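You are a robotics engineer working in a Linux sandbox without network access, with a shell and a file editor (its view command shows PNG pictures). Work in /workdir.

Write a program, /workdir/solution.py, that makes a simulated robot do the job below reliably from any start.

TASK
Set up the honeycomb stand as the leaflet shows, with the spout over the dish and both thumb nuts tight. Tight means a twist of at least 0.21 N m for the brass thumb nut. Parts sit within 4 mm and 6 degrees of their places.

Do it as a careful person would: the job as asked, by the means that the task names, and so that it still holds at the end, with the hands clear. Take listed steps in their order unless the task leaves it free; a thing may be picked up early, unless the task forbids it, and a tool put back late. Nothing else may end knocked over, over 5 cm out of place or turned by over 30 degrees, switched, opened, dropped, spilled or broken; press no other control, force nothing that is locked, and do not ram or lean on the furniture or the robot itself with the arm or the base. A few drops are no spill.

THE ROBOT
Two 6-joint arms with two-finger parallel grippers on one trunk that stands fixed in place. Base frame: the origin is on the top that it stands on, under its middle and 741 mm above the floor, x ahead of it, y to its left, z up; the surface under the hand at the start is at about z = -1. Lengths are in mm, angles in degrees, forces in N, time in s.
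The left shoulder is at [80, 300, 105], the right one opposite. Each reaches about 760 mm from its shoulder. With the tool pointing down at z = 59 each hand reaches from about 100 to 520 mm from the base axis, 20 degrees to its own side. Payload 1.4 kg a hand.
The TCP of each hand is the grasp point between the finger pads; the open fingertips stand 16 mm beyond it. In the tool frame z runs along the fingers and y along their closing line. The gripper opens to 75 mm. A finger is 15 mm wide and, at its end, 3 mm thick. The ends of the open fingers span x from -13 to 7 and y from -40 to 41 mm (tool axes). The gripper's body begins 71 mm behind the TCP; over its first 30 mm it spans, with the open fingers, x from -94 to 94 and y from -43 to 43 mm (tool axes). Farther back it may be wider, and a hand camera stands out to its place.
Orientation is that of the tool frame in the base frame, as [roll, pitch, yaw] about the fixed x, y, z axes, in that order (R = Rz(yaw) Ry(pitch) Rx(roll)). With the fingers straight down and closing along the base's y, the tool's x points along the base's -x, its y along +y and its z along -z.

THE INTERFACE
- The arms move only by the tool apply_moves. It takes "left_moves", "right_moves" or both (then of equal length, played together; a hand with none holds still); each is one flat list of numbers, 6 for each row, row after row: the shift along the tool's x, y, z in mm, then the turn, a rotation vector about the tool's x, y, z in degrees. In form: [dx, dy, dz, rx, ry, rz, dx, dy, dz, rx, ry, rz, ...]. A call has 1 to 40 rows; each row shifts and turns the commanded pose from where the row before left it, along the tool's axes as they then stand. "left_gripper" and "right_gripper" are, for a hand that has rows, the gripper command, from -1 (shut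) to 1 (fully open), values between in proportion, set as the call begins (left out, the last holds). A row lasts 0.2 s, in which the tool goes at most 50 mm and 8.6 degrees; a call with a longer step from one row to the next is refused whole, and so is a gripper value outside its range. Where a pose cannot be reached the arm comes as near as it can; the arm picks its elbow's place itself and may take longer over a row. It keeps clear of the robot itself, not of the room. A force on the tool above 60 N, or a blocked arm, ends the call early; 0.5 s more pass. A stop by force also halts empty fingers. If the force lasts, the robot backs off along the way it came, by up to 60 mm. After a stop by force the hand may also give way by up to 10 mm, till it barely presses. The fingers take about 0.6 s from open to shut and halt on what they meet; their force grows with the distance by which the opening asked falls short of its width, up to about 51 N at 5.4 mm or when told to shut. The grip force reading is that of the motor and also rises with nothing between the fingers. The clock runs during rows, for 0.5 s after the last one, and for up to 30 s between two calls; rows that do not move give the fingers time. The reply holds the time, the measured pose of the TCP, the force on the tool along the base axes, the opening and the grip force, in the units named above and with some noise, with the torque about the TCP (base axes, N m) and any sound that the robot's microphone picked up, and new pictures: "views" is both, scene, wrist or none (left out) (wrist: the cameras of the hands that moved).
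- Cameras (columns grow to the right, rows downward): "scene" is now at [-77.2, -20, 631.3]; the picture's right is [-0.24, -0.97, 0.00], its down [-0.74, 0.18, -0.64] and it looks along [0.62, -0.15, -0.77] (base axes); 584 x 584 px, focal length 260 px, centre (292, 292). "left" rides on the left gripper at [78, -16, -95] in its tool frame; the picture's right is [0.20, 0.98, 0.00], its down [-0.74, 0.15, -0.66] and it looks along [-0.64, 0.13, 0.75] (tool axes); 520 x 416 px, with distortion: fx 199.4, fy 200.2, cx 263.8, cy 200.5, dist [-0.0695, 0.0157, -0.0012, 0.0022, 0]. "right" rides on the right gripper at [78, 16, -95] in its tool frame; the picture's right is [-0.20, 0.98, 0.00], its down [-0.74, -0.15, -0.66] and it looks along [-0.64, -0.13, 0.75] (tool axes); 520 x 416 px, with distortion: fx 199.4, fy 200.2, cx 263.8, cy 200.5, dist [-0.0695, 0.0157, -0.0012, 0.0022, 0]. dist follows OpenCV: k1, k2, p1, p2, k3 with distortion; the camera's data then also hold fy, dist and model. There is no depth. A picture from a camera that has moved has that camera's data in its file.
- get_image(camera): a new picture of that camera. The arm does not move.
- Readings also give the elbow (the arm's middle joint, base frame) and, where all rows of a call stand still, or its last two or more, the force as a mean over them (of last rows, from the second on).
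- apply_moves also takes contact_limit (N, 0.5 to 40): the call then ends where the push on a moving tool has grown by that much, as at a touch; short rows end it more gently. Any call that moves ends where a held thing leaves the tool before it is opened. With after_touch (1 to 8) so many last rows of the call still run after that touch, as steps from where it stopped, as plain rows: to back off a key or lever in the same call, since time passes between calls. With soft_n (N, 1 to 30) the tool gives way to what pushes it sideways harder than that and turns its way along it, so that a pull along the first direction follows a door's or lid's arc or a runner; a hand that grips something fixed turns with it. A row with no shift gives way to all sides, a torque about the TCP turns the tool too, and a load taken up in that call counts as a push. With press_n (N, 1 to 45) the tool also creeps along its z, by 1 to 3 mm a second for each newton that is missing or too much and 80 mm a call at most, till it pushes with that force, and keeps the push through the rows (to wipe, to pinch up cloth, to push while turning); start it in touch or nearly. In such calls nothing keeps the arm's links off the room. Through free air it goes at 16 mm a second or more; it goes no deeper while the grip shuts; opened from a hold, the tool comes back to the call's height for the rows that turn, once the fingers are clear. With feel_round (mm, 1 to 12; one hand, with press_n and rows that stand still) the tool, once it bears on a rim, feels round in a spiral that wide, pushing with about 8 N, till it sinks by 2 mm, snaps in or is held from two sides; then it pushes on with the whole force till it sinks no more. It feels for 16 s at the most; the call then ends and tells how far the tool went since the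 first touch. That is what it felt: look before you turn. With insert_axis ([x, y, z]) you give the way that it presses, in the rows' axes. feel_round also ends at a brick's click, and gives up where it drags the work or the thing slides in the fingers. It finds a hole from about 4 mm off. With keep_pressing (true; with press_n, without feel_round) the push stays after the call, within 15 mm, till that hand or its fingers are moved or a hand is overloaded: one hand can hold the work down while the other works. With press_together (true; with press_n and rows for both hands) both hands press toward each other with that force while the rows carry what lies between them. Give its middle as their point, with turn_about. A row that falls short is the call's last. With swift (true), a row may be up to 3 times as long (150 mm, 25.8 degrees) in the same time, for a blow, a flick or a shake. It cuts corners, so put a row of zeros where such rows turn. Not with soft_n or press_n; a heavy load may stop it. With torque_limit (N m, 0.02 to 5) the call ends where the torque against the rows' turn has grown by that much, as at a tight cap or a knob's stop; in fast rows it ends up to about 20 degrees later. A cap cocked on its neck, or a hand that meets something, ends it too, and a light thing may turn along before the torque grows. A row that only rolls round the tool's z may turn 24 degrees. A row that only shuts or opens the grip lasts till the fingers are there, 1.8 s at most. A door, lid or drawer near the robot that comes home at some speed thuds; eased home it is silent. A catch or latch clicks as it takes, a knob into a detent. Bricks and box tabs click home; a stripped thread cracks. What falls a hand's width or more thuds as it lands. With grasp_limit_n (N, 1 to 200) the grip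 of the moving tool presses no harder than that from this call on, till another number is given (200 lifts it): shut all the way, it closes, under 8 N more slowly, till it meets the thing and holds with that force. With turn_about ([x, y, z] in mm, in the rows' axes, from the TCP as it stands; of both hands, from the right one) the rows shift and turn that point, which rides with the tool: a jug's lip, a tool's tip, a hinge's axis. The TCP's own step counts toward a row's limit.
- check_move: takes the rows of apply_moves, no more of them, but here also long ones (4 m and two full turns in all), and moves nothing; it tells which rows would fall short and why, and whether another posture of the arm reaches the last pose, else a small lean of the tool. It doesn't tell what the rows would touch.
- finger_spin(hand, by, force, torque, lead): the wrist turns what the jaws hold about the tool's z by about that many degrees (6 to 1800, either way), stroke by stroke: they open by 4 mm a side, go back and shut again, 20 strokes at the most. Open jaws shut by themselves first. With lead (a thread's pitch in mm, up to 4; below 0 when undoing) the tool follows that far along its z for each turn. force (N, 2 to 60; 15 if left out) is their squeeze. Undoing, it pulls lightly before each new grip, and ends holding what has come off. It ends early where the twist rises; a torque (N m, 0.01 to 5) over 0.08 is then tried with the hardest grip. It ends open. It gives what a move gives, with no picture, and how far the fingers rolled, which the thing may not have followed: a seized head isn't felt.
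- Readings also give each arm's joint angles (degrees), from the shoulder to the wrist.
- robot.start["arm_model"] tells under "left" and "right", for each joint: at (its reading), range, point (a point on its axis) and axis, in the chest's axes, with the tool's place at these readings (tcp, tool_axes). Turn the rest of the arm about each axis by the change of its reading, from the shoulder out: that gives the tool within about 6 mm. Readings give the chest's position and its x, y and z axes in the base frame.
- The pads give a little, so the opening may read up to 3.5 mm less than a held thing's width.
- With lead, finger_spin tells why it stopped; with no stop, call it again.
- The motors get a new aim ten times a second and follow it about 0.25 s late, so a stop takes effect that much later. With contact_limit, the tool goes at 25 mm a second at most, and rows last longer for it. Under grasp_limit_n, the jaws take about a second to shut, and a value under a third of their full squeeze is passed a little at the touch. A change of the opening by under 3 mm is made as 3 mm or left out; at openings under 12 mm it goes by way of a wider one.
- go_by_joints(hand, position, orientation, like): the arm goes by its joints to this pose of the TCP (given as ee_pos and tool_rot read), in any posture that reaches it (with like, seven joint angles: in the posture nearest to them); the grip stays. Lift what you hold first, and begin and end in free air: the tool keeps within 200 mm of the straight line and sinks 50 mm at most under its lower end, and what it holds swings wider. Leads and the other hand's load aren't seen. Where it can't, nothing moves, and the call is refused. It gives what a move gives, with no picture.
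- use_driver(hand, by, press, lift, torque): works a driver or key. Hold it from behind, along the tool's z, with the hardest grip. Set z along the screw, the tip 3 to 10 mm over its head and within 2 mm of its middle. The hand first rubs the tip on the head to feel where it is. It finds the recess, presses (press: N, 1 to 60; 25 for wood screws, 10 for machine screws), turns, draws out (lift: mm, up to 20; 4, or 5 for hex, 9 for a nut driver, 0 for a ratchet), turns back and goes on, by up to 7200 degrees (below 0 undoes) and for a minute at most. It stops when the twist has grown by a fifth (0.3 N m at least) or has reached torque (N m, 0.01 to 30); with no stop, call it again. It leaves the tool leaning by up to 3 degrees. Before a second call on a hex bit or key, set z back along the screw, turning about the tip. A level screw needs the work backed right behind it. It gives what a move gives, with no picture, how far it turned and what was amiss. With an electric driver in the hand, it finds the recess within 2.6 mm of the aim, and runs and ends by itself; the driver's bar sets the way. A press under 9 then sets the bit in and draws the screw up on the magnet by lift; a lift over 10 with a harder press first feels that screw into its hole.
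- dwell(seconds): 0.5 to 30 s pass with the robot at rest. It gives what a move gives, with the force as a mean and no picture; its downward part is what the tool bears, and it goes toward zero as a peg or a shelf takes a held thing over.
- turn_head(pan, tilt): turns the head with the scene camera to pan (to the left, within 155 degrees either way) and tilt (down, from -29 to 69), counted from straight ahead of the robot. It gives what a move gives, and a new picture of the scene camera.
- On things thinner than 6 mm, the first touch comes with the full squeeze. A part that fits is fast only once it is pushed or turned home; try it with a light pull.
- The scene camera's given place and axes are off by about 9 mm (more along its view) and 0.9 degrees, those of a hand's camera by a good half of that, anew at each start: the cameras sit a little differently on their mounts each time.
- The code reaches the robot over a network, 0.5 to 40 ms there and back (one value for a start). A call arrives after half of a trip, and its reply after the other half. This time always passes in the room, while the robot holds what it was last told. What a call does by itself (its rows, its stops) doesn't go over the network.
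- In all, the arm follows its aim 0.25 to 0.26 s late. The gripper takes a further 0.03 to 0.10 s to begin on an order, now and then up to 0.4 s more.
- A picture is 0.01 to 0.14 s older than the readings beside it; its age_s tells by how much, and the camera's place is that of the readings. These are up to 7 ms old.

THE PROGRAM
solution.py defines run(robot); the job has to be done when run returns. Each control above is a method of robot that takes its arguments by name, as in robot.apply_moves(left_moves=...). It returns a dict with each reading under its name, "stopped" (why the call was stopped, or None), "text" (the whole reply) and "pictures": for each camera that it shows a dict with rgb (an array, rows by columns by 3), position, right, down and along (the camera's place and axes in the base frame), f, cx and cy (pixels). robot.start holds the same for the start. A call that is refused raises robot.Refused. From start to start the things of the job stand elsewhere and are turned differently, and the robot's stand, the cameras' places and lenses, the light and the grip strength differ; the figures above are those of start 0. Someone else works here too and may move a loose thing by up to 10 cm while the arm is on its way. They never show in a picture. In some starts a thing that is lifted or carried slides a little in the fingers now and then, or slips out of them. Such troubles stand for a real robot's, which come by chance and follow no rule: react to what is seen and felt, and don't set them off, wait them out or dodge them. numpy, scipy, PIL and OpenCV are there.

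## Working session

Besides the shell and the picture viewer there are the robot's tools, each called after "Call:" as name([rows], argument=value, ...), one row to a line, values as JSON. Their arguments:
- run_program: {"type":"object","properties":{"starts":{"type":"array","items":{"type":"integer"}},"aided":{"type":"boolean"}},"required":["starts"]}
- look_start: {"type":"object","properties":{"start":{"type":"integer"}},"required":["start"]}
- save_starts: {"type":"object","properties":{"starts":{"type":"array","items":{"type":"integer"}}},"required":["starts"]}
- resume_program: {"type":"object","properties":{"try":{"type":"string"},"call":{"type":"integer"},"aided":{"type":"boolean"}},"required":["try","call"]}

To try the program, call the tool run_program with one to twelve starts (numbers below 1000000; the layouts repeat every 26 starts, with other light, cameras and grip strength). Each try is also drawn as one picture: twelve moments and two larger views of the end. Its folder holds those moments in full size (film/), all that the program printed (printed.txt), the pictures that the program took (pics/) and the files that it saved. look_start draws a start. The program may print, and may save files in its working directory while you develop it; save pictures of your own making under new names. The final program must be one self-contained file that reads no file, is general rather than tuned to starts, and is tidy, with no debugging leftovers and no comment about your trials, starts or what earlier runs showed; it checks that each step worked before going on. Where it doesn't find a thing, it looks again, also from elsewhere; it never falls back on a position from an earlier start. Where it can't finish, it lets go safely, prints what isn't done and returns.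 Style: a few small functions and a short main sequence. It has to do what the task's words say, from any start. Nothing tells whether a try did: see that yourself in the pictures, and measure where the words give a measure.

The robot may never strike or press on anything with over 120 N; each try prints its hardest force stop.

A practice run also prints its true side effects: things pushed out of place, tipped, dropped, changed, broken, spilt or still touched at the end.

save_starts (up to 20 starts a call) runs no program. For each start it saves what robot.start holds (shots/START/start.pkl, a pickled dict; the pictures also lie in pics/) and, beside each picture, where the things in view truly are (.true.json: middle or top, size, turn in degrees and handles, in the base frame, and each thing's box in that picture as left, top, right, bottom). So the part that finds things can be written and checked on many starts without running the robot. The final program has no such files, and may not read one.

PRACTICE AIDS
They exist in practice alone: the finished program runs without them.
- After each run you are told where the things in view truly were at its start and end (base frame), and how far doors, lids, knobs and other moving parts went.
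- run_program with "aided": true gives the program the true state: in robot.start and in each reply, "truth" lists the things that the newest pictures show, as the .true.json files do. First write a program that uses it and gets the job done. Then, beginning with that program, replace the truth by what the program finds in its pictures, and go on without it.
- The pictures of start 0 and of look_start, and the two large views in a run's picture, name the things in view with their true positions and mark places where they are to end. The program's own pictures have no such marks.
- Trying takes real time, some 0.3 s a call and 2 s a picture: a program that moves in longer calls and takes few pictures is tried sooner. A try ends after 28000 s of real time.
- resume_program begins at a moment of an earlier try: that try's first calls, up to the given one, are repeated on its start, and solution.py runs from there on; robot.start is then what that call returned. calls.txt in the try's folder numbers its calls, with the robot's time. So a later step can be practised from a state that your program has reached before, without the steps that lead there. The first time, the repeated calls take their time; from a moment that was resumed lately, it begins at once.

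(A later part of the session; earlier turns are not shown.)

```bash
cd /workdir && sed -n 1,520p solution.py
```

```text
"""Sets up the honeycomb stand: dish, posts, gutter, comb frame, top bar and thumb nuts.

The robot calibrates its arms and cameras on what it sees, finds the parts by their edges, plans
grasps and paths on box models, and steers each part home with both hand cameras.
Lengths are in mm, angles in degrees. Poses are 4 x 4 matrices in a frame with the table at z = 0.
"""
import contextlib
import copy
import functools
import itertools

import cv2
import numpy as np
from scipy import fft
from scipy.ndimage import gaussian_filter
from scipy.spatial.distance import cdist
from scipy.spatial.transform import Rotation

cv2.setNumThreads(1)
RNG = np.random.default_rng(0)
X, Y, Z = np.eye(3)


class Trouble(Exception):
    """A step did not work."""


class NoWay(Trouble):
    """No move was found, and none was made."""


def best_of(rated):
    """Of tuples that begin with a score, the rest of the one with the highest."""
    return max(rated, key=lambda entry: entry[0])[1:]


# ---------------------------------------------------------------- poses

def pose(shift=(0, 0, 0), turn=(0, 0, 0)):
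    """Poses from shifts and rotation vectors; both may be stacked."""
    shift, turn = np.broadcast_arrays(np.asarray(shift, float), np.radians(turn))
    T = np.zeros(shift.shape[:-1] + (4, 4))
    T[..., :3, :3] = Rotation.from_rotvec(turn.reshape(-1, 3).copy()).as_matrix().reshape(T.shape[:-2] + (3, 3))
    T[..., :3, 3], T[..., 3, 3] = shift, 1
    return T


def euler(shift, roll_pitch_yaw):
    return pose(shift, Rotation.from_euler("xyz", roll_pitch_yaw, True).as_rotvec(degrees=True))


def shifted(axis, by):
    return pose(np.multiply.outer(by, axis))


def turned(axis, by):
    return pose(turn=np.multiply.outer(by, axis))


def inv(T):
    out = np.zeros_like(T)
    out[..., :3, :3] = np.swapaxes(T[..., :3, :3], -1, -2)
    out[..., :3, 3:], out[..., 3, 3] = -out[..., :3, :3] @ T[..., :3, 3:], 1
    return out


def apply(T, points):
    return np.asarray(points) @ np.swapaxes(T[..., :3, :3], -1, -2) + (T[..., None, :3, 3] if T.ndim > 2 else T[:3, 3])


def twist(T):
    """Shift and rotation vector of one pose."""
    return np.r_[T[:3, 3], Rotation.from_matrix(T[:3, :3]).as_rotvec(degrees=True)]


def screws(T):
    """Columns: how the room's origin moves and turns (radians) per mm and per degree along the axes of T."""
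    spin = np.radians(T[:3, :3])
    return np.block([[T[:3, :3], np.cross(T[:3, 3], spin.T).T], [0 * spin, spin]])


def norm(v):
    return np.sqrt(np.einsum("...i,...i", v, v))


def unit(v):
    return v / (norm(v)[..., None] + 1e-12)


def box_gaps(points, solids, halves):
    """Distance from each point to the nearest solid."""
    return norm(np.maximum(np.abs(apply(inv(solids), points)) - halves[:, None], 0)).min(0)


def line(A, B, mm, degrees=4):
    """Poses from just after A to B in even steps."""
    d = twist(inv(A) @ B)
    n = int(max(norm(d[:3]) / mm, norm(d[3:]) / degrees)) + 1
    share = np.arange(1, n + 1)[:, None] / n
    return A @ pose(share * d[:3], share * d[3:])


# ---------------------------------------------------------------- kinematics

SIDE = {"left": 1, "right": -1}
LINKS = np.array([(60, 0, 64), (20, 0, 41), (0, 0, 264), (245, 0, 60), (74, 0, 0), (0, 0, 0)], float)
AXES = [2, 1, 1, 1, 2, 0]
RANGE = np.array([(-145, 145), (-70, 115), (-70, 85), (-88, 88), (-80, 80), (-118, 118)], float)
FLANGE = pose((166.25, 0, -44), (0, 90, 0))
MASSES = np.array([0.1, 1.24, 0.85, 0.46, 0.35, 0.5])
MASS_CENTRES = np.array([(0, 0, 20), (0, 0, 132), (120, 0, 55), (50, 0, 20), (30, 0, 0), (85, 0, -10)], float)
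GIVE = np.array([0, 0.06, 0.07, 0.25, 0.9, 0.8])  # degrees per N m that the motors don't see


def frames(hand, q):
    """Frames of the six links and the tool for (stacked) joint angles."""
    q = np.radians(q)
    T, out = shifted(Y, 300 * SIDE[hand]), []
    for k, (link, axis) in enumerate(zip(LINKS, AXES)):
        S = np.tile(np.eye(4), q.shape[:-1] + (1, 1))
        a, b = (axis + 1) % 3, (axis + 2) % 3
        S[..., a, a] = S[..., b, b] = np.cos(q[..., k])
        S[..., b, a], S[..., a, b], S[..., :3, 3] = np.sin(q[..., k]), -np.sin(q[..., k]), link
        T = T @ S
        out.append(T)
    return np.stack(out + [T @ FLANGE], -3)


def angles(hand, T):
    """Joint angles for (stacked) tool poses; out of reach, the elbow leaves its range."""
    W = T @ inv(FLANGE)
    x, y, z = np.moveaxis(W[..., :3, 3] - (60, 300 * SIDE[hand], 105), -1, 0)
    swing = np.arctan2(y, x)
    c, s = np.cos(swing)[..., None], np.sin(swing)[..., None]
    ahead, across = c * W[..., 0, :3] + s * W[..., 1, :3], c * W[..., 1, :3] - s * W[..., 0, :3]
    pitch = np.arctan2(-W[..., 2, 0], ahead[..., 0])
    r, z = np.hypot(x, y) - 20 - 74 * np.cos(pitch), z + 74 * np.sin(pitch)
    upper, fore, far = 264, np.hypot(245, 60), np.hypot(r, z)
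    shoulder = np.arctan2(r, z) - np.arccos(np.clip((upper ** 2 + far ** 2 - fore ** 2) / (2 * upper * far), -1, 1))
    slope = np.arctan2(upper * np.cos(shoulder) - z, r - upper * np.sin(shoulder)) + np.arctan2(60, 245)
    return np.degrees(np.stack([swing, shoulder, slope - shoulder, pitch - slope,
                                np.arcsin(np.clip(across[..., 0], -1, 1)),
                                np.arctan2(-across[..., 2], across[..., 1])], -1))


def joint_screws(F):
    return np.transpose([screws(F[k])[:, 3 + axis] for k, axis in enumerate(AXES)])


def leeway(q):
    """Degrees to the nearest joint limit, or less where the arm is nearly straight or the wrist near the first joint's axis."""
    upper, fore, hand = np.moveaxis(np.radians(np.cumsum(q[..., 1:4], -1)), -1, 0)
    out = 20 + 264 * np.sin(upper) + 245 * np.cos(fore) + 60 * np.sin(fore) + 74 * np.cos(hand)
    return np.min([np.minimum(q - RANGE[:, 0], RANGE[:, 1] - q).min(-1), (out - 60) / 6, (q[..., 2] + 76) ** 2 / 130], 0)


def sag(q):
    """How far each joint gives under the arm's weight."""
    F = frames("left", q)[..., :6, :3, :]
    centres = np.einsum("...kij,kj->...ki", F[..., :3], MASS_CENTRES) + F[..., 3]
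    beyond = np.triu(np.ones((6, 6))) * MASSES
    lever = beyond @ centres - beyond.sum(1)[:, None] * F[..., 3]
    axes = np.einsum("...kij,kj->...ki", F[..., :3], np.eye(3)[AXES])
    return GIVE * 9.81e-3 * (lever[..., 0] * axes[..., 1] - lever[..., 1] * axes[..., 0])


def beads(*chains):
    """Overlapping spheres (x, y, z, radius) along chains of such spheres."""
    out = []
    for chain in chains:
        chain = np.array(chain, float)
        out.append(chain[:1])
        for a, b in zip(chain, chain[1:]):
            out.append(np.linspace(a, b, int(norm((b - a)[:3]) / max(0.65 * (a[3] + b[3]), 10)) + 2)[1:])
    return np.vstack(out)


FINGER = beads([(4, 2, 13, 3), (-5, 12, -57, 13), (-82, 13, -59, 13), (-38, 9, -32, 9), (-1, 2, 11, 3)],
               [(-18, 9, -28, 9)])
PALM = beads(*[[(-1, y, -75, 12), (-83, y, -75, 12)] for y in (-28, 0, 28)],
             [(-44, 0, -105, 31), (-44, 0, -185, 34)], [(-82, 0, -97, 14)])
CAMERA = beads([(-8, -5, -122, 7), (66, -15, -114, 7)], [(89, -18, -109, 19)])
LIMBS = {0: beads([(15, 0, 41, 56)]), 1: beads([(0, 0, 60, 48), (0, 0, 264, 50)]),
         2: beads([(245, 0, 60, 48), (25, 0, 40, 62)]), 3: beads([(40, 0, 40, 34), (74, 0, 65, 44)])}
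FEET = pose([(60, 300, 40), (60, -300, 40), (0, 0, 30)]), np.array([(16, 85, 0), (16, 85, 0), (22, 22, 4)])


def hand_spheres(hand, opening):
    """Centres and radii of the hand in its tool frame, for (stacked) openings."""
    spheres = np.vstack([FINGER, FINGER * (1, -1, 1, 1), PALM, CAMERA * (1, SIDE[hand], 1, 1)])
    share = np.repeat((0.5, -0.5, 0), (len(FINGER), len(FINGER), len(PALM) + len(CAMERA)))
    return spheres[:, :3] + np.multiply.outer(opening, np.outer(share, Y)), spheres[:, 3]


def guard(hand, q, opening):
    """How far the hand is from where the robot stops it, short of the feet of the arms and the pole, and of its own upper arm."""
    F, (centres, radii) = frames(hand, q), hand_spheres(hand, opening)
    centres = apply(F[..., 6, :, :], centres)
    gap = box_gaps(centres.reshape(-1, 3), *FEET).reshape(centres.shape[:-1]) - 30
    for k in (0, 1):
        for sphere in LIMBS[k]:
            gap = np.minimum(gap, norm(centres - apply(F[..., k, :, :], [sphere[:3]])) - sphere[3])
    return (gap - np.minimum(radii, 13)).min(-1)


# ---------------------------------------------------------------- the parts

def box(x0, x1, y0, y1, z0, z1, T=np.eye(4)):
    """A solid as its pose and its half sizes."""
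    return T @ pose(((x0 + x1) / 2, (y0 + y1) / 2, (z0 + z1) / 2)), np.abs([x1 - x0, y1 - y0, z1 - z0]) / 2


def drum(r, z0, z1, y=0):
    return [box(-0.92 * r, 0.92 * r, -0.38 * r, 0.38 * r, z0, z1, pose(y * Y, a * Z)) for a in (0, 45, 90, 135)]


def edges(*corners, bulge=(0, 0)):
    """Samples (point, step, bulge) along a polyline. A bulge makes it the outline of a round body."""
    out = []
    for a, b in zip(np.array(corners, float), np.array(corners[1:], float)):
        n = int(norm(b - a) / 2.5) + 1
        share = (np.arange(n)[:, None] + 0.5) / n
        out.append(np.c_[a + share * (b - a), np.tile((b - a) / n, (n, 1)), np.interp(share, (0, 1), bulge)])
    return out


def loop(outline, z):
    return edges(*[(x, y, z) for x, y in outline + outline[:1]])


def prism(outline, z0, z1):
    return loop(outline, z0) + loop(outline, z1) + [edges((x, y, z0), (x, y, z1))[0] for x, y in outline]


def rectangle(a, b, x=0, y=0):
    return [(x - a, y - b), (x + a, y - b), (x + a, y + b), (x - a, y + b)]


def circle(r, x=0, y=0):
    return [(x + r * np.cos(a), y + r * np.sin(a)) for a in np.linspace(0, 2 * np.pi, int(r) + 9)[1:]]


def flanks(x, z0, z1, r0, r1):
    return edges((x, 0, z0), (x, 0, z1), bulge=(r0, r1)) + edges((x, 0, z1), (x, 0, z0), bulge=(r1, r0))


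class Shape:
    """Solids, visible edges, tint (warm, light, dark, brassy), the turn about z that leaves it the same,
    its other resting turns, where it can be pinched (centre, closing line, width), and its weight."""

    def __init__(self, name, solids, lines, tint, period=360, tumbles=(), pinches=(), weight=0):
        self.name, self.tint, self.period, self.pinches, self.weight = name, np.float32(tint), period, pinches, weight
        self.solids, self.halves = map(np.array, zip(*solids))
        self.edges = np.vstack(lines)
        self.corners = apply(self.solids, self.halves[:, None] * list(itertools.product((-1, 1), repeat=3)))
        self.centre = (self.corners.min((0, 1)) + self.corners.max((0, 1))) / 2
        self.radius = norm(self.corners - self.centre).max()
        points = np.vstack([apply(T, list(itertools.product(*[np.linspace(-h, h, int(h / 11) + 2) for h in half])))
                            for T, half in solids])
        self.points = points[np.unique(points // 12, axis=0, return_index=True)[1]]
        self.lengthwise = np.eye(3)[np.ptp(points, axis=0).argmax()] * bool(period)
        turns = pose(turn=[(0, 0, 0), *tumbles]) @ pose(-self.centre)
        self.rests, self.ways = [self.grounded(T) for T in turns], turned(Z, np.arange(0, 360, period or 15))

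    def grounded(self, T):
        return shifted(Z, -apply(T, self.corners)[..., 2].min()) @ T

    def settled(self, T):
        """The pose in which it comes to rest when it is let go over the table, tipped about its x axis at most."""
        rest = max(self.rests, key=lambda R: R[2, :3] @ T[2, :3])
        return pose(apply(T, self.centre) * (1, 1, 0), np.degrees(np.arctan2(T[1, 0], T[0, 0])) * Z) @ rest


BOTH, NOWHERE = (1, -1), shifted(Z, -1000)
WARM, LIGHT, DARK, BRASSY = np.eye(4)
BASE = Shape("base", [box(-150, 150, -79, 79, 0, 28)] + drum(31, 28, 34, -42),
             prism(rectangle(150, 79), 0, 28) + loop(circle(31, y=-42), 34) + loop(circle(27, y=-42), 34)
             + loop(rectangle(11.4, 23.4, 110, 29), 28) + loop(rectangle(11.4, 23.4, -110, 29), 28), WARM)
DISH = Shape("dish", drum(29, 24, 34) + drum(26, 0, 24),
             loop(circle(30), 34) + loop(circle(27), 34) + loop(circle(26), 0) + flanks(0, 0, 34, 26, 30),
             LIGHT - WARM, 0, [180 * X],
             [((28 * x, 28 * y, 28), (x, y, 0), 3) for x, y in circle(1)] + [((0, 0, 28), (x, y, 0), 59) for x, y in circle(1)], 0.6)
POST = Shape("post", [box(-11, 3, -23, 23, 0, 190), box(-11, 11, -23, 23, 0, 66), box(-6.1, -1.9, -2.1, 2.1, 190, 209)]
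             + [box(-11, 11, 13 * s, 23 * s, 0, 190) for s in BOTH],
             [edges((x, y, 2), (x, y, 190))[0] for x, y in rectangle(11, 23)] + loop(rectangle(11, 23), 2)
             + loop([(11, 15), (11, 23), (-11, 23), (-11, -23), (11, -23), (11, -15), (3, -15), (3, 15)], 190)
             + edges((11, 13, 186), (11, 13, 66), (11, -13, 66), (11, -13, 186)) + flanks(-4, 191, 209, 3, 3),
             WARM, 360, [90 * Y, -90 * Y, 90 * X, -90 * X],
             [((0, 0, z), Y, 46) for z in (15, 60, 90, 120, 150, 178)] + [((0, 0, 52), X, 22)]
             + [((0, 13 * s, z), X, 22) for z in (90, 130, 175) for s in BOTH], 1.3)
POST_TOP, STUD = copy.copy(POST), copy.copy(POST)
STUD.edges = POST.edges[POST.edges[:, 2] > 190.5]
POST_TOP.edges = POST.edges[(POST.edges[:, 2] > 189) & (np.abs(POST.edges[:, 1]) < 16)]
TRAY = [(10, -43), (94, 0), (94, 43), (-94, 43), (-94, 0), (-10, -43)]
GUTTER = Shape("gutter", [box(-94, 94, 41, 43, 0, 22), box(-94, 94, 0, 43, 0, 9)]
               + [solid for s in BOTH for solid in (
                   box(92 * s, 94 * s, 0, 43, 0, 22), box(92 * s, 106 * s, 9, 33, 0, 22),
                   box(-47, 47, 0, 2, 0, 22, pose((52 * s, -21.5, 0), 27.1 * s * Z)),
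                   box(-47, 47, 0, 40, 0, 3, pose((52 * s, -21.5, 0), 27.1 * s * Z)))],
               edges(*[(x, y, 22) for x, y in TRAY]) + loop(TRAY, 2) + [edges((x, y, 2), (x, y, 22))[0] for x, y in TRAY]
               + edges(*[(x, y, 22) for x, y in ((9, -41.2), (92, 1.2), (92, 41), (-92, 41), (-92, 1.2), (-9, -41.2))])
               + prism(rectangle(6, 12, 100, 21), 0, 22) + prism(rectangle(6, 12, -100, 21), 0, 22),
               0.3 * LIGHT - WARM, 360, [180 * X, -90 * X],
               [((x, 42, 19.5), Y, 2) for x in (-70, -35, 0, 35, 70)]
               + [((x * s, 0.512 * x - 47, 12.5 + 0.04 * x), (43 * s, -84, 0), 2) for x in (22, 45, 68) for s in BOTH], 1.8)
FRAME = Shape("comb frame", [box(-106, 106, -12, 12, 0, 100)],
              prism(rectangle(106, 12), 0, 100) + edges((-98, 12, 10), (-98, 12, 90), (98, 12, 90), (98, 12, 10))
              + edges((-98, -12, 10), (-98, -12, 90), (98, -12, 90), (98, -12, 10)), WARM, 180, [0 * X, 90 * X],
              [((x, 0, 94), Y, 24) for x in range(-80, 81, 20)], 4.7)
BAR = Shape("top bar", [box(-127, 127, -18, 18, 0, 12)],
            prism(rectangle(127, 18), 0, 12) + [e for s in BOTH for z in (0, 12) for e in loop(circle(3.8, 114 * s), z)],
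            WARM, 180, [90 * X],
            [((x, 0, 8), Y, 36) for x in range(-90, 91, 30)] + [((x, 6 * s, 6), Z, 12) for x in (-60, 0, 60) for s in BOTH], 0.7)
NUT = Shape("thumb nut", drum(14, 5, 16) + drum(8, 0, 5),
            [e for r, z in ((14, 16), (2.6, 16), (14, 5), (8, 0), (2.6, 0)) for e in loop(circle(r), z)]
            + flanks(0, 5, 16, 14, 14) + flanks(0, 0, 5, 8, 8),
            0.3 * WARM + 1.7 * BRASSY, 0, [90 * X, 180 * X], [((0, 0, 10.5), X, 28), ((0, 0, 8), Z, 16)], 0.6)
for reversible in (FRAME, BAR):
    reversible.ways = np.vstack([reversible.ways, reversible.ways @ pose(2 * reversible.centre, 180 * X)])
CRADLE = Shape("comb holder", [box(-115, 115, -40, 40, 0, 22)], prism(rectangle(115, 40), 0, 22), DARK, 180)
BLOCK = Shape("post holder", [box(-75, 75, -40, 40, 0, 28)], prism(rectangle(75, 40), 0, 28), DARK, 180, [90 * X, 90 * Y])
LEAFLET = Shape("leaflet", [box(-210, 210, -4, 0, 0, 303, pose((0, y, 1), lean * X)) for y, lean in ((127, 29.2), (-169, -29.2))],
                edges((-211, 127, 1), (211, 127, 1), (211, -21, 266), (-211, -21, 266), (-211, 127, 1)), LIGHT, 180)
UNSEEN = Shape("what the leaflet hides", [box(-330, 330, -500, -40, 0, 270)], loop(rectangle(330, 230, y=-270), 0), DARK)
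PLATE = Shape("arm plate", [box(-40, 40, -104, 104, 0, 12)], prism(rectangle(40, 104), 0, 12), DARK)
CLARITY = {POST: 0.48, FRAME: 0.48, BAR: 0.46, GUTTER: 0.36, BASE: 0.33, DISH: 0.32, NUT: 0.3}  # the share of its edges that shows


class Unknown:
    """Six numbers that pictures can correct, and how far off they may be."""

    def __init__(self, *spread):
        self.value, self.mean, self.spread = np.zeros(6), np.zeros(6), np.repeat(spread, 6 // len(spread)).astype(float)

    def pose(self):
        return pose(self.value[:3], self.value[3:])


class Thing:
    """A part that lies in the room, or rides on an arm's tool or on another part."""

    def __init__(self, shape, T=NOWHERE):
        self.shape, self.weight, self.missing, self.missed_at = shape, shape.weight, False, []
        self.put(T)

    def put(self, T, on=None, spread=(1, 1)):
        self.on, self.error = on, Unknown(*spread)
        self.pivot = pose(0 * Z if isinstance(on, Arm) else T[:3, 3] if on else apply(T, self.shape.centre))
        self.offset = inv(self.pivot) @ T

    def doubt(self, *spread):
        self.put(self.local(), self.on, spread)
        return self

    def local(self):
        return self.pivot @ self.error.pose() @ self.offset

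    def pose(self):
        return self.on.pose() @ self.local() if self.on else self.local()

    def middle(self):
        return apply(self.pose(), self.shape.centre)

    def misses(self, spot):
        """How often it was looked for in vain at a spot."""
        return sum(norm(spot - other) < 8 for other in self.missed_at)

    def chain(self, view):
        """Its pose when the view was taken, and how each unknown moves it."""
        under, moves = self.on.chain(view) if self.on else (np.eye(4), {})
        return under @ self.local(), {**moves, self.error: screws(under @ self.pivot @ self.error.pose())}


# ---------------------------------------------------------------- the arms

MOUNT = {"left": euler((76.7, -15.6, -95), (-41.05, 0, 78.3)), "right": euler((76.7, 15.6, -95), (-41.05, 0, 101.7))}
MIRROR = {"left": 1, "right": np.array([-1, 1, 1, 1, -1, -1])}
PARKED, FAR_BACK = np.array([(65, 12, -42, 80, 0, 0), (130, 45, -64, 60, 0, 0)], float)
LEVERS = np.array([8, 8, 7, 4.5, 3.5, 2.5])  # about how many mm the hand moves per degree of each joint
STIFFNESS = np.radians([80, 80, 80, 10, 10, 10]) * 1000  # N mm per degree
GRAIN = np.repeat((0.1, 0.01), 3)  # the robot rounds its rows to this
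EMPTY = 0.8  # a narrower grip holds nothing
PLAY, SLACK = np.array([0.11, 0, 0, 0, 0, 0]), np.array([0.1, 0.06, 0.06, 0.1, 0.12, 0.15])


class Stance:
    """An arm's readings while it rests, and how far off they are in postures like this one."""

    def __init__(self, arm, q):
        self.arm, self.q, self.slack = arm, q, arm.slack

    def joints(self):
        q = self.q + self.arm.offsets.value + self.slack.value
        return q + sag(q)


class Arm:
    """One arm with its calibration. Joint angles are true ones, unless they are called read or aimed."""

    def __init__(self, room, hand):
        self.room, self.hand, self.seat = room, hand, pose((60, 300 * SIDE[hand], 0))
        self.foot, self.offsets = Unknown(10, 1.2), Unknown(0.1, 0.7, 0.7, 2.5, 2.5, 2.5)
        self.mount, self.slack = Unknown(3, 3, 5, 0.4, 0.4, 0.4), Unknown(*SLACK)
        self.aim = self.goal = self.reading(room.robot.start)
        self.command = frames(hand, self.aim)[6]
        self.stance, self.trim, self.mishaps = Stance(self, self.aim), np.zeros(6), []
        self.note(room.robot.start)

    @property
    def other(self):
        return next(arm for arm in self.room.arms if arm is not self)

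    @property
    def berth(self):
        return self.room.parking * MIRROR[self.hand]

    @property
    def load(self):
        return next((thing for thing in self.room.things if thing.on is self), None)

    def reading(self, reply):
        return angles(self.hand, euler(reply[self.hand + "_ee_pos"], reply[self.hand + "_tool_rot"]))

    def note(self, reply):
        self.read, self.opening = self.reading(reply), reply[self.hand + "_gripper_width"]
        self.torque = reply[self.hand + "_wrist_torque"]
        self.stance = Stance(self, np.clip(self.stance.q, self.read - PLAY, self.read + PLAY))

    def stand(self):
        return self.seat @ self.foot.pose() @ inv(self.seat)

    def frames(self, q):
        return self.stand() @ frames(self.hand, q)

    def solve(self, T):
        return angles(self.hand, inv(self.stand()) @ T)

    def leeway(self, q, opening=None):
        """Postures in which something went wrong count as close to a limit. Given an opening, the robot's guard is one too."""
        read = q - self.offsets.value
        limits = [leeway(read)] + [1.2 + norm((q - bad) * LEVERS) / 25 for bad in self.mishaps]
        return np.min(limits if opening is None else limits + [1 + guard(self.hand, read, opening) / 3], 0)

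    def worry(self, q):
        """What speaks against a posture: the limits and the mishaps that are near it."""
        return 3 * np.exp(-np.abs(self.leeway(q)) / 5) + sum(3 * np.exp(-norm((q - bad) * LEVERS) / 80) for bad in self.mishaps)

    def pose(self):
        return self.frames(self.stance.joints())[6]

    def chain(self, view):
        """The tool's pose when the view was taken, and how each unknown moves it."""
        stance = view.stances[self]
        F = self.frames(stance.joints())
        moves = joint_screws(F)
        return F[6], {self.foot: screws(self.seat @ self.foot.pose()), self.offsets: moves, stance.slack: moves}

    def spheres(self, q, opening, load=None):
        """Centres and radii: the load, the hand, then the links from the wrist back to the shoulder."""
        F = self.frames(q)
        bodies = [(6, apply(load.local(), load.shape.points), np.full(len(load.shape.points), 2))] if load else []
        bodies += [(6, *hand_spheres(self.hand, opening))] + [(k, LIMBS[k][:, :3], LIMBS[k][:, 3]) for k in (3, 2, 1, 0)]
        return (np.concatenate([apply(F[..., k, :, :], centres) for k, centres, _ in bodies], -2),
                np.concatenate([radii for _, _, radii in bodies]))

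    def body(self, q=None, opening=None, load=None):
        """The spheres that the other arm must keep out of."""
        centres, radii = self.spheres(self.stance.joints() if q is None else q, opening or self.opening, load)
        return np.c_[centres, radii + 8]

    def strain(self, q):
        """How far the springy joints must be aimed beyond q to bear one newton, at the load or else at the fingertips."""
        F, load = self.frames(q), self.load
        point = apply(F[6], apply(load.local(), load.shape.centre) if load else 16 * Z)
        return np.degrees(np.r_[Z, np.cross(point, Z)] @ joint_screws(F)) / STIFFNESS

    def weigh(self):
        """Judges the load's weight from how far the joints give."""
        usual, strain = self.load.shape.weight, self.strain(self.goal)
        extra = strain @ (self.aim - self.read - usual * strain) / (strain @ strain + 3 / usual ** 2)
        self.load.weight = usual + np.clip(extra, -0.4 * usual, 0.4 * usual)

    def send(self, aims, opening=None, **options):
        """Aims at one set of joint angles per row."""
        self.room.busy = self
        if opening is not None:
            options[self.hand + "_gripper"] = float(np.clip(opening / 37.5 - 1, -1, 1))
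        aims = np.vstack([self.aim, np.clip(aims, *(RANGE + (0.7, -0.7)).T)])
        sizes = [norm(step.reshape(2, 3)) / (47, 8.1) for step in steps(self.hand, aims)]
        aims = np.vstack([np.linspace(a, b, int(size.max()) + 2)[1:] for a, b, size in zip(aims, aims[1:], sizes)])
        for part in np.array_split(aims, (len(aims) + 39) // 40):
            rows, command = [], self.command
            for T in frames(self.hand, part)[:, 6]:
                rows += ((twist(inv(command) @ T) / GRAIN).round() * GRAIN).tolist()
                command = command @ pose(rows[-6:-3], rows[-3:])
            reply = self.room.call("apply_moves", **{self.hand + "_moves": rows}, **options)
            self.aim, self.command = part[-1], command
            if reply["stopped"] or "out of reach" in reply["text"]:
                for arm in sorted((self.other, self), key=lambda a: a.load is not None):
                    arm.halt(reply)
                raise Trouble(reply["stopped"] or "out of reach")

    def halt(self, reply):
        """Aims the arm at where it stood, as the aims are not known after a call that ended early."""
        self.aim = self.reading(reply)
        self.command, self.goal, self.trim = frames(self.hand, self.aim)[6], self.stance.joints(), np.zeros(6)
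        with contextlib.suppress(Trouble):
            self.room.call("go_by_joints", hand=self.hand, position=reply[self.hand + "_ee_pos"],
                           orientation=reply[self.hand + "_tool_rot"], like=reply[self.hand + "_joint angles"])

    def play(self, path, opening=None, push=0, **options):
        """Moves through joint angles, bearing the load's weight less a push."""
        path, load = np.array(path), self.load
        aims = path - sag(path) - self.offsets.value + self.trim
        if load or push:
            aims += [((load.weight if load else 0) - push) * self.strain(q) for q in path]
        self.goal = path[-1]
        self.send(aims, opening, **options)
        if load and self.opening < EMPTY:
            raise Trouble("it slipped out of the fingers")
```

Call:
run_program(starts=[349,350,351,352,353,354,355,356,357,358,359,366])

```text
start 349: the program ran to its end; ended at 2427 s after 1049 calls; force stops 0; side effects: none; picture: runs/057_start349/film.png
truly, at the start (base frame, mm): honeycomb stand base middle [389.0, -26.0, 8.0], turned 85.0 degrees; grooved post middle [203.0, 22.0, 96.0], turned -122.0 degrees; grooved post middle [381.0, 255.0, 96.0], turned 31.0 degrees; honey dish middle [239.0, -139.0, 8.0], turned 147.0 degrees; honey gutter middle [455.0, -319.0, 2.0], turned -86.0 degrees; honeycomb frame middle [469.0, 316.0, 47.0], turned -86.0 degrees; top bar middle [280.0, -368.0, -3.0], turned -102.0 degrees; brass thumb nut middle [581.0, -386.0, -1.0], turned 143.0 degrees; brass thumb nut middle [123.0, -194.0, -1.0], turned 122.0 degrees; post holder middle [293.0, 270.0, 5.0], turned -89.0 degrees; comb holder middle [469.0, 316.0, 2.0], turned -86.0 degrees; honeycomb stand leaflet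 middle [621.0, -69.0, 124.0], turned -91.0 degrees
truly, at the end (base frame, mm): honeycomb stand base middle [389.0, -25.0, 8.0], turned 85.0 degrees; grooved post middle [351.0, -132.0, 105.0], turned 85.0 degrees; grooved post middle [369.0, 86.0, 105.0], turned -95.0 degrees; honey gutter middle [381.0, -25.0, 77.0], turned 85.0 degrees; honeycomb frame middle [359.0, -23.0, 138.0], turned 85.0 degrees; top bar middle [359.0, -24.0, 196.0], turned -94.0 degrees; brass thumb nut middle [369.0, 90.0, 210.0], turned 149.0 degrees; brass thumb nut middle [350.0, -136.0, 210.0], turned -162.0 degrees
dish: it does not go in
post: it does not go in
gutter: out of reach
thumb nut: tight at 0.40 N m
thumb nut: tight at 0.47 N m

start 350: the program ran to its end; ended at 1594 s after 668 calls; force stops 0; side effects: none; picture: runs/057_start350/film.png
truly, at the start (base frame, mm): honeycomb stand base middle [324.0, -63.0, 9.0], turned -10.0 degrees; grooved post middle [544.0, 190.0, 96.0], turned 53.0 degrees; grooved post middle [157.0, 148.0, 96.0], turned -3.0 degrees; honey gutter middle [663.0, -477.0, 3.0], turned -36.0 degrees; honeycomb frame middle [440.0, 223.0, 48.0], turned -83.0 degrees; top bar middle [305.0, -376.0, -2.0], turned -105.0 degrees; brass thumb nut middle [413.0, -321.0, 0.0], turned 136.0 degrees; brass thumb nut middle [488.0, -259.0, 0.0], turned -79.0 degrees; comb holder middle [440.0, 223.0, 3.0], turned -83.0 degrees; post holder middle [312.0, 178.0, 6.0], turned -86.0 degrees; honeycomb stand leaflet middle [636.0, -139.0, 124.0], turned -79.0 degrees
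truly, at the end (base frame, mm): honeycomb stand base middle [324.0, -63.0, 9.0], turned -10.0 degrees; grooved post middle [438.0, -53.0, 105.0], turned 169.0 degrees; grooved post middle [221.0, -16.0, 105.0], turned -11.0 degrees; honey dish middle [318.0, -103.0, 36.0], turned -50.0 degrees; honey gutter middle [326.0, -54.0, 78.0], turned -10.0 degrees; honeycomb frame middle [329.0, -35.0, 139.0], turned -10.0 degrees; top bar middle [330.0, -33.0, 197.0], turned 170.0 degrees; brass thumb nut middle [217.0, -15.0, 211.0], turned 101.0 degrees; brass thumb nut middle [442.0, -54.0, 211.0], turned -142.0 degrees
thumb nut: tight at 0.41 N m
thumb nut: tight at 0.39 N m

start 351: the program ran to its end; ended at 1961 s after 804 calls; force stops 0; side effects: none; picture: runs/057_start351/film.png
truly, at the start (base frame, mm): honeycomb stand base middle [270.0, 117.0, 15.0], turned 92.0 degrees; grooved post middle [182.0, 337.0, 103.0], turned -15.0 degrees; grooved post middle [364.0, 342.0, 103.0], turned -149.0 degrees; honey dish middle [299.0, -268.0, 15.0], turned 28.0 degrees; honey gutter middle [526.0, -202.0, 9.0], turned -168.0 degrees; honeycomb frame middle [448.0, 435.0, 54.0], turned -79.0 degrees; top bar middle [374.0, -215.0, 4.0], turned -88.0 degrees; brass thumb nut middle [421.0, -391.0, 6.0], turned -4.0 degrees; brass thumb nut middle [226.0, -83.0, 6.0], turned 175.0 degrees; post holder middle [278.0, 384.0, 12.0], turned -86.0 degrees; comb holder middle [448.0, 435.0, 9.0], turned -79.0 degrees
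truly, at the end (base frame, mm): honeycomb stand base middle [270.0, 117.0, 15.0], turned 92.0 degrees; grooved post middle [237.0, 226.0, 112.0], turned -89.0 degrees; grooved post middle [244.0, 6.0, 112.0], turned 91.0 degrees; honey gutter middle [262.0, 117.0, 84.0], turned 92.0 degrees; honeycomb frame middle [241.0, 117.0, 145.0], turned 92.0 degrees; top bar middle [242.0, 117.0, 203.0], turned -88.0 degrees; brass thumb nut middle [244.0, 2.0, 217.0], turned -48.0 degrees; brass thumb nut middle [237.0, 230.0, 217.0], turned 143.0 degrees; post holder middle [278.0, 384.0, 12.0], turned -86.0 degrees; comb holder middle [448.0, 435.0, 9.0], turned -78.0 degrees
comb frame: stopped in row 5 (right hand): the held thing left the tool; the commanded pose is now the measured one
thumb nut: tight at 0.42 N m
thumb nut: tight at 0.42 N m

start 352: the program ran to its end; ended at 2027 s after 792 calls; force stops 0; side effects: none; picture: runs/057_start352/film.png
truly, at the start (base frame, mm): honeycomb stand base middle [339.0, 140.0, 15.0], turned -173.0 degrees; grooved post middle [172.0, 372.0, 103.0], turned 176.0 degrees; grooved post middle [555.0, 390.0, 103.0], turned 83.0 degrees; honey dish middle [94.0, -83.0, 15.0], turned 60.0 degrees; honey gutter middle [560.0, -221.0, 9.0], turned -10.0 degrees; honeycomb frame middle [396.0, 393.0, 54.0], turned -99.0 degrees; top bar middle [277.0, -276.0, 4.0], turned -90.0 degrees; brass thumb nut middle [367.0, -14.0, 6.0], turned 63.0 degrees; brass thumb nut middle [385.0, -116.0, 6.0], turned 10.0 degrees; comb holder middle [396.0, 393.0, 9.0], turned -99.0 degrees; post holder middle [274.0, 364.0, 12.0], turned -86.0 degrees; honeycomb stand leaflet middle [615.0, 126.0, 131.0], turned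 -89.0 degrees
truly, at the end (base frame, mm): honeycomb stand base middle [339.0, 140.0, 15.0], turned -173.0 degrees; grooved post middle [233.0, 98.0, 112.0], turned 6.0 degrees; grooved post middle [451.0, 124.0, 112.0], turned -174.0 degrees; honey dish middle [335.0, 180.0, 42.0], turned 51.0 degrees; honey gutter middle [339.0, 132.0, 84.0], turned -173.0 degrees; honeycomb frame middle [342.0, 112.0, 145.0], turned -173.0 degrees; top bar middle [343.0, 110.0, 203.0], turned 7.0 degrees; brass thumb nut middle [229.0, 97.0, 217.0], turned -20.0 degrees; brass thumb nut middle [455.0, 124.0, 217.0], turned -52.0 degrees; post holder middle [274.0, 364.0, 12.0], turned -86.0 degrees
post: out of reach
comb frame: stopped in row 6 (left hand): the held thing left the tool; the commanded pose is now the measured one
thumb nut: tight at 0.42 N m
thumb nut: tight at 0.41 N m

start 353: the program ran to its end; ended at 2023 s after 776 calls; force stops 0; side effects: none; picture: runs/057_start353/film.png
truly, at the start (base frame, mm): honeycomb stand base middle [233.0, -57.0, 14.0], turned -127.0 degrees; grooved post middle [215.0, 170.0, 102.0], turned 169.0 degrees; grooved post middle [374.0, 347.0, 102.0], turned -164.0 degrees; honey dish middle [175.0, -425.0, 14.0], turned -116.0 degrees; honey gutter middle [531.0, -444.0, 8.0], turned -169.0 degrees; honeycomb frame middle [481.0, 225.0, 53.0], turned -89.0 degrees; top bar middle [324.0, -383.0, 3.0], turned -72.0 degrees; brass thumb nut middle [218.0, -274.0, 5.0], turned -77.0 degrees; brass thumb nut middle [414.0, -183.0, 5.0], turned 66.0 degrees; post holder middle [333.0, 210.0, 11.0], turned -95.0 degrees; comb holder middle [481.0, 225.0, 8.0], turned -89.0 degrees; honeycomb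 stand leaflet middle [645.0, -17.0, 130.0], turned -91.0 degrees
truly, at the end (base frame, mm): honeycomb stand base middle [233.0, -57.0, 14.0], turned -127.0 degrees; grooved post middle [190.0, -162.0, 111.0], turned 52.0 degrees; grooved post middle [322.0, 13.0, 111.0], turned -128.0 degrees; honey dish middle [200.0, -31.0, 41.0], turned 177.0 degrees; honey gutter middle [240.0, -62.0, 83.0], turned -127.0 degrees; honeycomb frame middle [257.0, -75.0, 144.0], turned -127.0 degrees; top bar middle [255.0, -74.0, 202.0], turned 53.0 degrees; brass thumb nut middle [188.0, -165.0, 216.0], turned -134.0 degrees; brass thumb nut middle [324.0, 16.0, 216.0], turned 2.0 degrees
thumb nut: tight at 0.33 N m
thumb nut: the thumb nut is not where it was
thumb nut: tight at 0.41 N m

start 354: the program ran to its end; ended at 3501 s after 1110 calls; force stops 0; side effects: none; picture: runs/057_start354/film.png
truly, at the start (base frame, mm): honeycomb stand base middle [395.0, 205.0, 17.0], turned -78.0 degrees; grooved post middle [558.0, 480.0, 104.0], turned -162.0 degrees; grooved post middle [234.0, 187.0, 104.0], turned 89.0 degrees; honey dish middle [273.0, -111.0, 17.0], turned 87.0 degrees; honey gutter middle [485.0, -233.0, 11.0], turned -112.0 degrees; honeycomb frame middle [459.0, 510.0, 56.0], turned -90.0 degrees; top bar middle [357.0, -119.0, 6.0], turned -96.0 degrees; brass thumb nut middle [131.0, 52.0, 8.0], turned -69.0 degrees; brass thumb nut middle [244.0, -11.0, 8.0], turned -55.0 degrees; post holder middle [307.0, 495.0, 14.0], turned -92.0 degrees; comb holder middle [459.0, 510.0, 11.0], turned -90.0 degrees; honeycomb stand leaflet middle [632.0, 189.0, 132.0], turned -93.0 degrees
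truly, at the end (base frame, mm): honeycomb stand base middle [377.0, 309.0, 17.0], turned -68.0 degrees; grooved post middle [364.0, 422.0, 113.0], turned -69.0 degrees; grooved post middle [445.0, 218.0, 113.0], turned 112.0 degrees; honey dish middle [341.0, 294.0, 44.0], turned 110.0 degrees; honey gutter middle [385.0, 313.0, 85.0], turned -68.0 degrees; honeycomb frame middle [277.0, 208.0, 29.0], turned 143.0 degrees; top bar middle [357.0, -119.0, 6.0], turned -96.0 degrees; brass thumb nut middle [131.0, 52.0, 8.0], turned -69.0 degrees; brass thumb nut middle [244.0, -11.0, 8.0], turned -55.0 degrees
comb frame: no free path
comb frame: out of reach
comb frame: no free path
comb frame: out of reach
comb frame: no free path
comb frame: it does not sit right
comb frame: no way to grasp it and bring it there
comb frame: no way to grasp it and bring it there
comb frame: no way to grasp it and bring it there
comb frame: no way to grasp it and bring it there
comb frame: no way to grasp it and bring it there
comb frame: no way to grasp it and bring it there
comb frame: no way to grasp it and bring it there
comb frame: no way to grasp it and bring it there
Not done (too many mishaps): comb frame, top bar, thumb nut, thumb nut

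start 355: the program ran to its end; ended at 2071 s after 821 calls; force stops 0; side effects: none; picture: runs/057_start355/film.png
truly, at the start (base frame, mm): honeycomb stand base middle [227.0, 42.0, 14.0], turned 134.0 degrees; grooved post middle [433.0, 29.0, 102.0], turned 119.0 degrees; grooved post middle [346.0, 354.0, 102.0], turned -2.0 degrees; honey dish middle [242.0, -186.0, 15.0], turned 14.0 degrees; honey gutter middle [531.0, -333.0, 8.0], turned -85.0 degrees; honeycomb frame middle [458.0, 295.0, 53.0], turned -85.0 degrees; top bar middle [347.0, -314.0, 3.0], turned -91.0 degrees; brass thumb nut middle [487.0, -57.0, 5.0], turned -97.0 degrees; brass thumb nut middle [488.0, -123.0, 5.0], turned 127.0 degrees; comb holder middle [458.0, 295.0, 8.0], turned -85.0 degrees; post holder middle [275.0, 306.0, 37.0], turned -84.0 degrees; honeycomb stand leaflet middle [648.0, 51.0, 130.0], turned -83.0 degrees
truly, at the end (base frame, mm): honeycomb stand base middle [225.0, 41.0, 14.0], turned 134.0 degrees; grooved post middle [129.0, 101.0, 111.0], turned -46.0 degrees; grooved post middle [280.0, -58.0, 111.0], turned 133.0 degrees; honey dish middle [255.0, 71.0, 42.0], turned -2.0 degrees; honey gutter middle [219.0, 35.0, 83.0], turned 134.0 degrees; honeycomb frame middle [204.0, 22.0, 144.0], turned -46.0 degrees; top bar middle [204.0, 22.0, 202.0], turned -46.0 degrees; brass thumb nut middle [126.0, 103.0, 216.0], turned -113.0 degrees; brass thumb nut middle [283.0, -61.0, 216.0], turned 104.0 degrees; post holder middle [275.0, 306.0, 37.0], turned -84.0 degrees
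gutter: stopped in row 7 (right hand): the held thing left the tool; the commanded pose is now the measured one
thumb nut: tight at 0.43 N m
thumb nut: stopped in row 6 (right hand): the held thing left the tool; the commanded pose is now the measured one
thumb nut: tight at 0.43 N m

start 356: the program ran to its end; ended at 1680 s after 693 calls; force stops 0; side effects: none; picture: runs/057_start356/film.png
truly, at the start (base frame, mm): honeycomb stand base middle [290.0, 113.0, 16.0], turned 151.0 degrees; grooved post middle [496.0, 233.0, 104.0], turned 165.0 degrees; grooved post middle [362.0, 312.0, 104.0], turned -59.0 degrees; honey dish middle [219.0, -147.0, 16.0], turned 77.0 degrees; honey gutter middle [549.0, -205.0, 10.0], turned 107.0 degrees; honeycomb frame middle [445.0, 424.0, 55.0], turned -83.0 degrees; top bar middle [377.0, -282.0, 5.0], turned 98.0 degrees; brass thumb nut middle [503.0, 66.0, 7.0], turned -86.0 degrees; brass thumb nut middle [252.0, -340.0, 7.0], turned -26.0 degrees; post holder middle [289.0, 403.0, 13.0], turned -85.0 degrees; comb holder middle [445.0, 424.0, 10.0], turned -83.0 degrees
truly, at the end (base frame, mm): honeycomb stand base middle [290.0, 113.0, 16.0], turned 151.0 degrees; grooved post middle [372.0, 35.0, 113.0], turned 151.0 degrees; grooved post middle [180.0, 139.0, 113.0], turned -29.0 degrees; honey dish middle [310.0, 149.0, 43.0], turned 157.0 degrees; honey gutter middle [286.0, 106.0, 85.0], turned 151.0 degrees; honeycomb frame middle [276.0, 88.0, 146.0], turned 152.0 degrees; top bar middle [276.0, 86.0, 204.0], turned 152.0 degrees; brass thumb nut middle [375.0, 33.0, 218.0], turned -85.0 degrees; brass thumb nut middle [176.0, 141.0, 218.0], turned 101.0 degrees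; post holder middle [289.0, 403.0, 13.0], turned -85.0 degrees; comb holder middle [445.0, 424.0, 10.0], turned -83.0 degrees
thumb nut: tight at 0.40 N m
thumb nut: tight at 0.42 N m

start 357: the program ran to its end; ended at 1616 s after 666 calls; force stops 0; side effects: none; picture: runs/057_start357/film.png
truly, at the start (base frame, mm): honeycomb stand base middle [302.0, 86.0, 11.0], turned 90.0 degrees; grooved post middle [177.0, 482.0, 99.0], turned 66.0 degrees; grooved post middle [357.0, 556.0, 99.0], turned -110.0 degrees; honey dish middle [87.0, -121.0, 12.0], turned 172.0 degrees; honey gutter middle [569.0, -234.0, 5.0], turned -12.0 degrees; honeycomb frame middle [476.0, 414.0, 50.0], turned -87.0 degrees; top bar middle [279.0, -215.0, 0.0], turned 100.0 degrees; brass thumb nut middle [170.0, 76.0, 2.0], turned 24.0 degrees; brass thumb nut middle [437.0, 201.0, 2.0], turned 19.0 degrees; comb holder middle [476.0, 414.0, 5.0], turned -87.0 degrees; post holder middle [294.0, 417.0, 8.0], turned -91.0 degrees; honeycomb stand leaflet middle [638.0, 123.0, 127.0], turned -91.0 degrees
truly, at the end (base frame, mm): honeycomb stand base middle [302.0, 86.0, 11.0], turned 90.0 degrees; grooved post middle [273.0, 196.0, 108.0], turned -91.0 degrees; grooved post middle [272.0, -24.0, 108.0], turned 89.0 degrees; honey dish middle [344.0, 85.0, 40.0], turned -45.0 degrees; honey gutter middle [293.0, 86.0, 80.0], turned 90.0 degrees; honeycomb frame middle [274.0, 86.0, 141.0], turned 90.0 degrees; top bar middle [273.0, 86.0, 199.0], turned 90.0 degrees; brass thumb nut middle [274.0, 200.0, 213.0], turned 14.0 degrees; brass thumb nut middle [272.0, -28.0, 213.0], turned 23.0 degrees; post holder middle [294.0, 417.0, 8.0],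 turned -91.0 degrees
thumb nut: tight at 0.41 N m
thumb nut: tight at 0.40 N m

start 358: the program ran to its end; ended at 2016 s after 848 calls; force stops 0; side effects: none; picture: runs/057_start358/film.png
truly, at the start (base frame, mm): honeycomb stand base middle [401.0, 99.0, 15.0], turned -92.0 degrees; grooved post middle [152.0, 125.0, 103.0], turned -9.0 degrees; grooved post middle [171.0, -34.0, 103.0], turned 48.0 degrees; honey dish middle [258.0, -177.0, 15.0], turned 172.0 degrees; honey gutter middle [508.0, -251.0, 9.0], turned 167.0 degrees; honeycomb frame middle [438.0, 439.0, 54.0], turned -93.0 degrees; top bar middle [356.0, -203.0, 4.0], turned -90.0 degrees; brass thumb nut middle [370.0, -408.0, 6.0], turned -148.0 degrees; brass thumb nut middle [168.0, 38.0, 6.0], turned -94.0 degrees; post holder middle [295.0, 390.0, 12.0], turned 91.0 degrees; comb holder middle [438.0, 439.0, 9.0], turned -93.0 degrees; honeycomb stand leaflet middle [644.0, 106.0, 131.0], turned -89.0 degrees
truly, at the end (base frame, mm): honeycomb stand base middle [401.0, 99.0, 15.0], turned -92.0 degrees; grooved post middle [434.0, 208.0, 112.0], turned -93.0 degrees; grooved post middle [426.0, -12.0, 112.0], turned 88.0 degrees; honey dish middle [360.0, 101.0, 42.0], turned 159.0 degrees; honey gutter middle [409.0, 99.0, 84.0], turned -92.0 degrees; honeycomb frame middle [429.0, 97.0, 145.0], turned 88.0 degrees; top bar middle [429.0, 97.0, 203.0], turned -92.0 degrees; brass thumb nut middle [434.0, 211.0, 217.0], turned 38.0 degrees; brass thumb nut middle [426.0, -16.0, 217.0], turned -35.0 degrees; post holder middle [295.0, 390.0, 12.0], turned 91.0 degrees; comb holder middle [438.0, 439.0, 9.0], turned -93.0 degrees
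post: it does not go in
gutter: out of reach
thumb nut: tight at 0.42 N m
thumb nut: tight at 0.45 N m

start 359: the program ran to its end; ended at 2293 s after 875 calls; force stops 0; side effects: none; picture: runs/057_start359/film.png
truly, at the start (base frame, mm): honeycomb stand base middle [291.0, -58.0, 12.0], turned 9.0 degrees; grooved post middle [182.0, 121.0, 100.0], turned 19.0 degrees; grooved post middle [222.0, 358.0, 100.0], turned -51.0 degrees; honey dish middle [285.0, -362.0, 12.0], turned 21.0 degrees; honey gutter middle [509.0, -430.0, 6.0], turned -79.0 degrees; honeycomb frame middle [505.0, 201.0, 51.0], turned -101.0 degrees; top bar middle [390.0, -370.0, 1.0], turned -85.0 degrees; brass thumb nut middle [144.0, -283.0, 3.0], turned -162.0 degrees; brass thumb nut middle [134.0, -202.0, 3.0], turned 34.0 degrees; post holder middle [353.0, 258.0, 9.0], turned -94.0 degrees; comb holder middle [505.0, 201.0, 6.0], turned -101.0 degrees; honeycomb stand leaflet middle [665.0, -44.0, 128.0], turned -96.0 degrees
truly, at the end (base frame, mm): honeycomb stand base middle [291.0, -57.0, 12.0], turned 9.0 degrees; grooved post middle [395.0, -12.0, 109.0], turned -172.0 degrees; grooved post middle [178.0, -45.0, 109.0], turned 8.0 degrees; honey dish middle [296.0, -98.0, 39.0], turned 64.0 degrees; honey gutter middle [289.0, -49.0, 81.0], turned 9.0 degrees; honeycomb frame middle [287.0, -28.0, 142.0], turned -171.0 degrees; top bar middle [287.0, -29.0, 200.0], turned 9.0 degrees; brass thumb nut middle [174.0, -46.0, 214.0], turned 61.0 degrees; brass thumb nut middle [399.0, -12.0, 214.0], turned -162.0 degrees
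gutter: it slid in the fingers
gutter: it slid in the fingers
gutter: the gutter is not where it was
thumb nut: tight at 0.44 N m
thumb nut: tight at 0.43 N m

start 366: the program ran to its end; ended at 2059 s after 781 calls; force stops 0; side effects: none; picture: runs/057_start366/film.png
truly, at the start (base frame, mm): honeycomb stand base middle [263.0, 57.0, 9.0], turned -91.0 degrees; grooved post middle [132.0, 361.0, 96.0], turned 80.0 degrees; grooved post middle [81.0, 124.0, 96.0], turned 64.0 degrees; honey dish middle [31.0, -125.0, 9.0], turned -134.0 degrees; honey gutter middle [492.0, -333.0, 3.0], turned 51.0 degrees; honeycomb frame middle [403.0, 386.0, 48.0], turned -94.0 degrees; top bar middle [224.0, -261.0, -2.0], turned -103.0 degrees; brass thumb nut middle [434.0, 72.0, 0.0], turned 28.0 degrees; brass thumb nut middle [438.0, -35.0, 0.0], turned -175.0 degrees; comb holder middle [403.0, 386.0, 3.0], turned -94.0 degrees; post holder middle [235.0, 352.0, 6.0], turned -89.0 degrees; honeycomb stand leaflet middle [579.0, 70.0, 124.0], turned -86.0 degrees
truly, at the end (base frame, mm): honeycomb stand base middle [263.0, 57.0, 9.0], turned -91.0 degrees; grooved post middle [294.0, 166.0, 105.0], turned -92.0 degrees; grooved post middle [290.0, -53.0, 105.0], turned 88.0 degrees; honey dish middle [223.0, 59.0, 36.0], turned 9.0 degrees; honey gutter middle [270.0, 58.0, 78.0], turned -91.0 degrees; honeycomb frame middle [292.0, 56.0, 139.0], turned 89.0 degrees; top bar middle [291.0, 56.0, 197.0], turned -91.0 degrees; brass thumb nut middle [294.0, 170.0, 211.0], turned 80.0 degrees; brass thumb nut middle [289.0, -57.0, 211.0], turned 108.0 degrees; post holder middle [235.0, 352.0, 6.0], turned -89.0 degrees
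thumb nut: tight at 0.39 N m
thumb nut: the thumb nut is not where it was
thumb nut: tight at 0.34 N m
```

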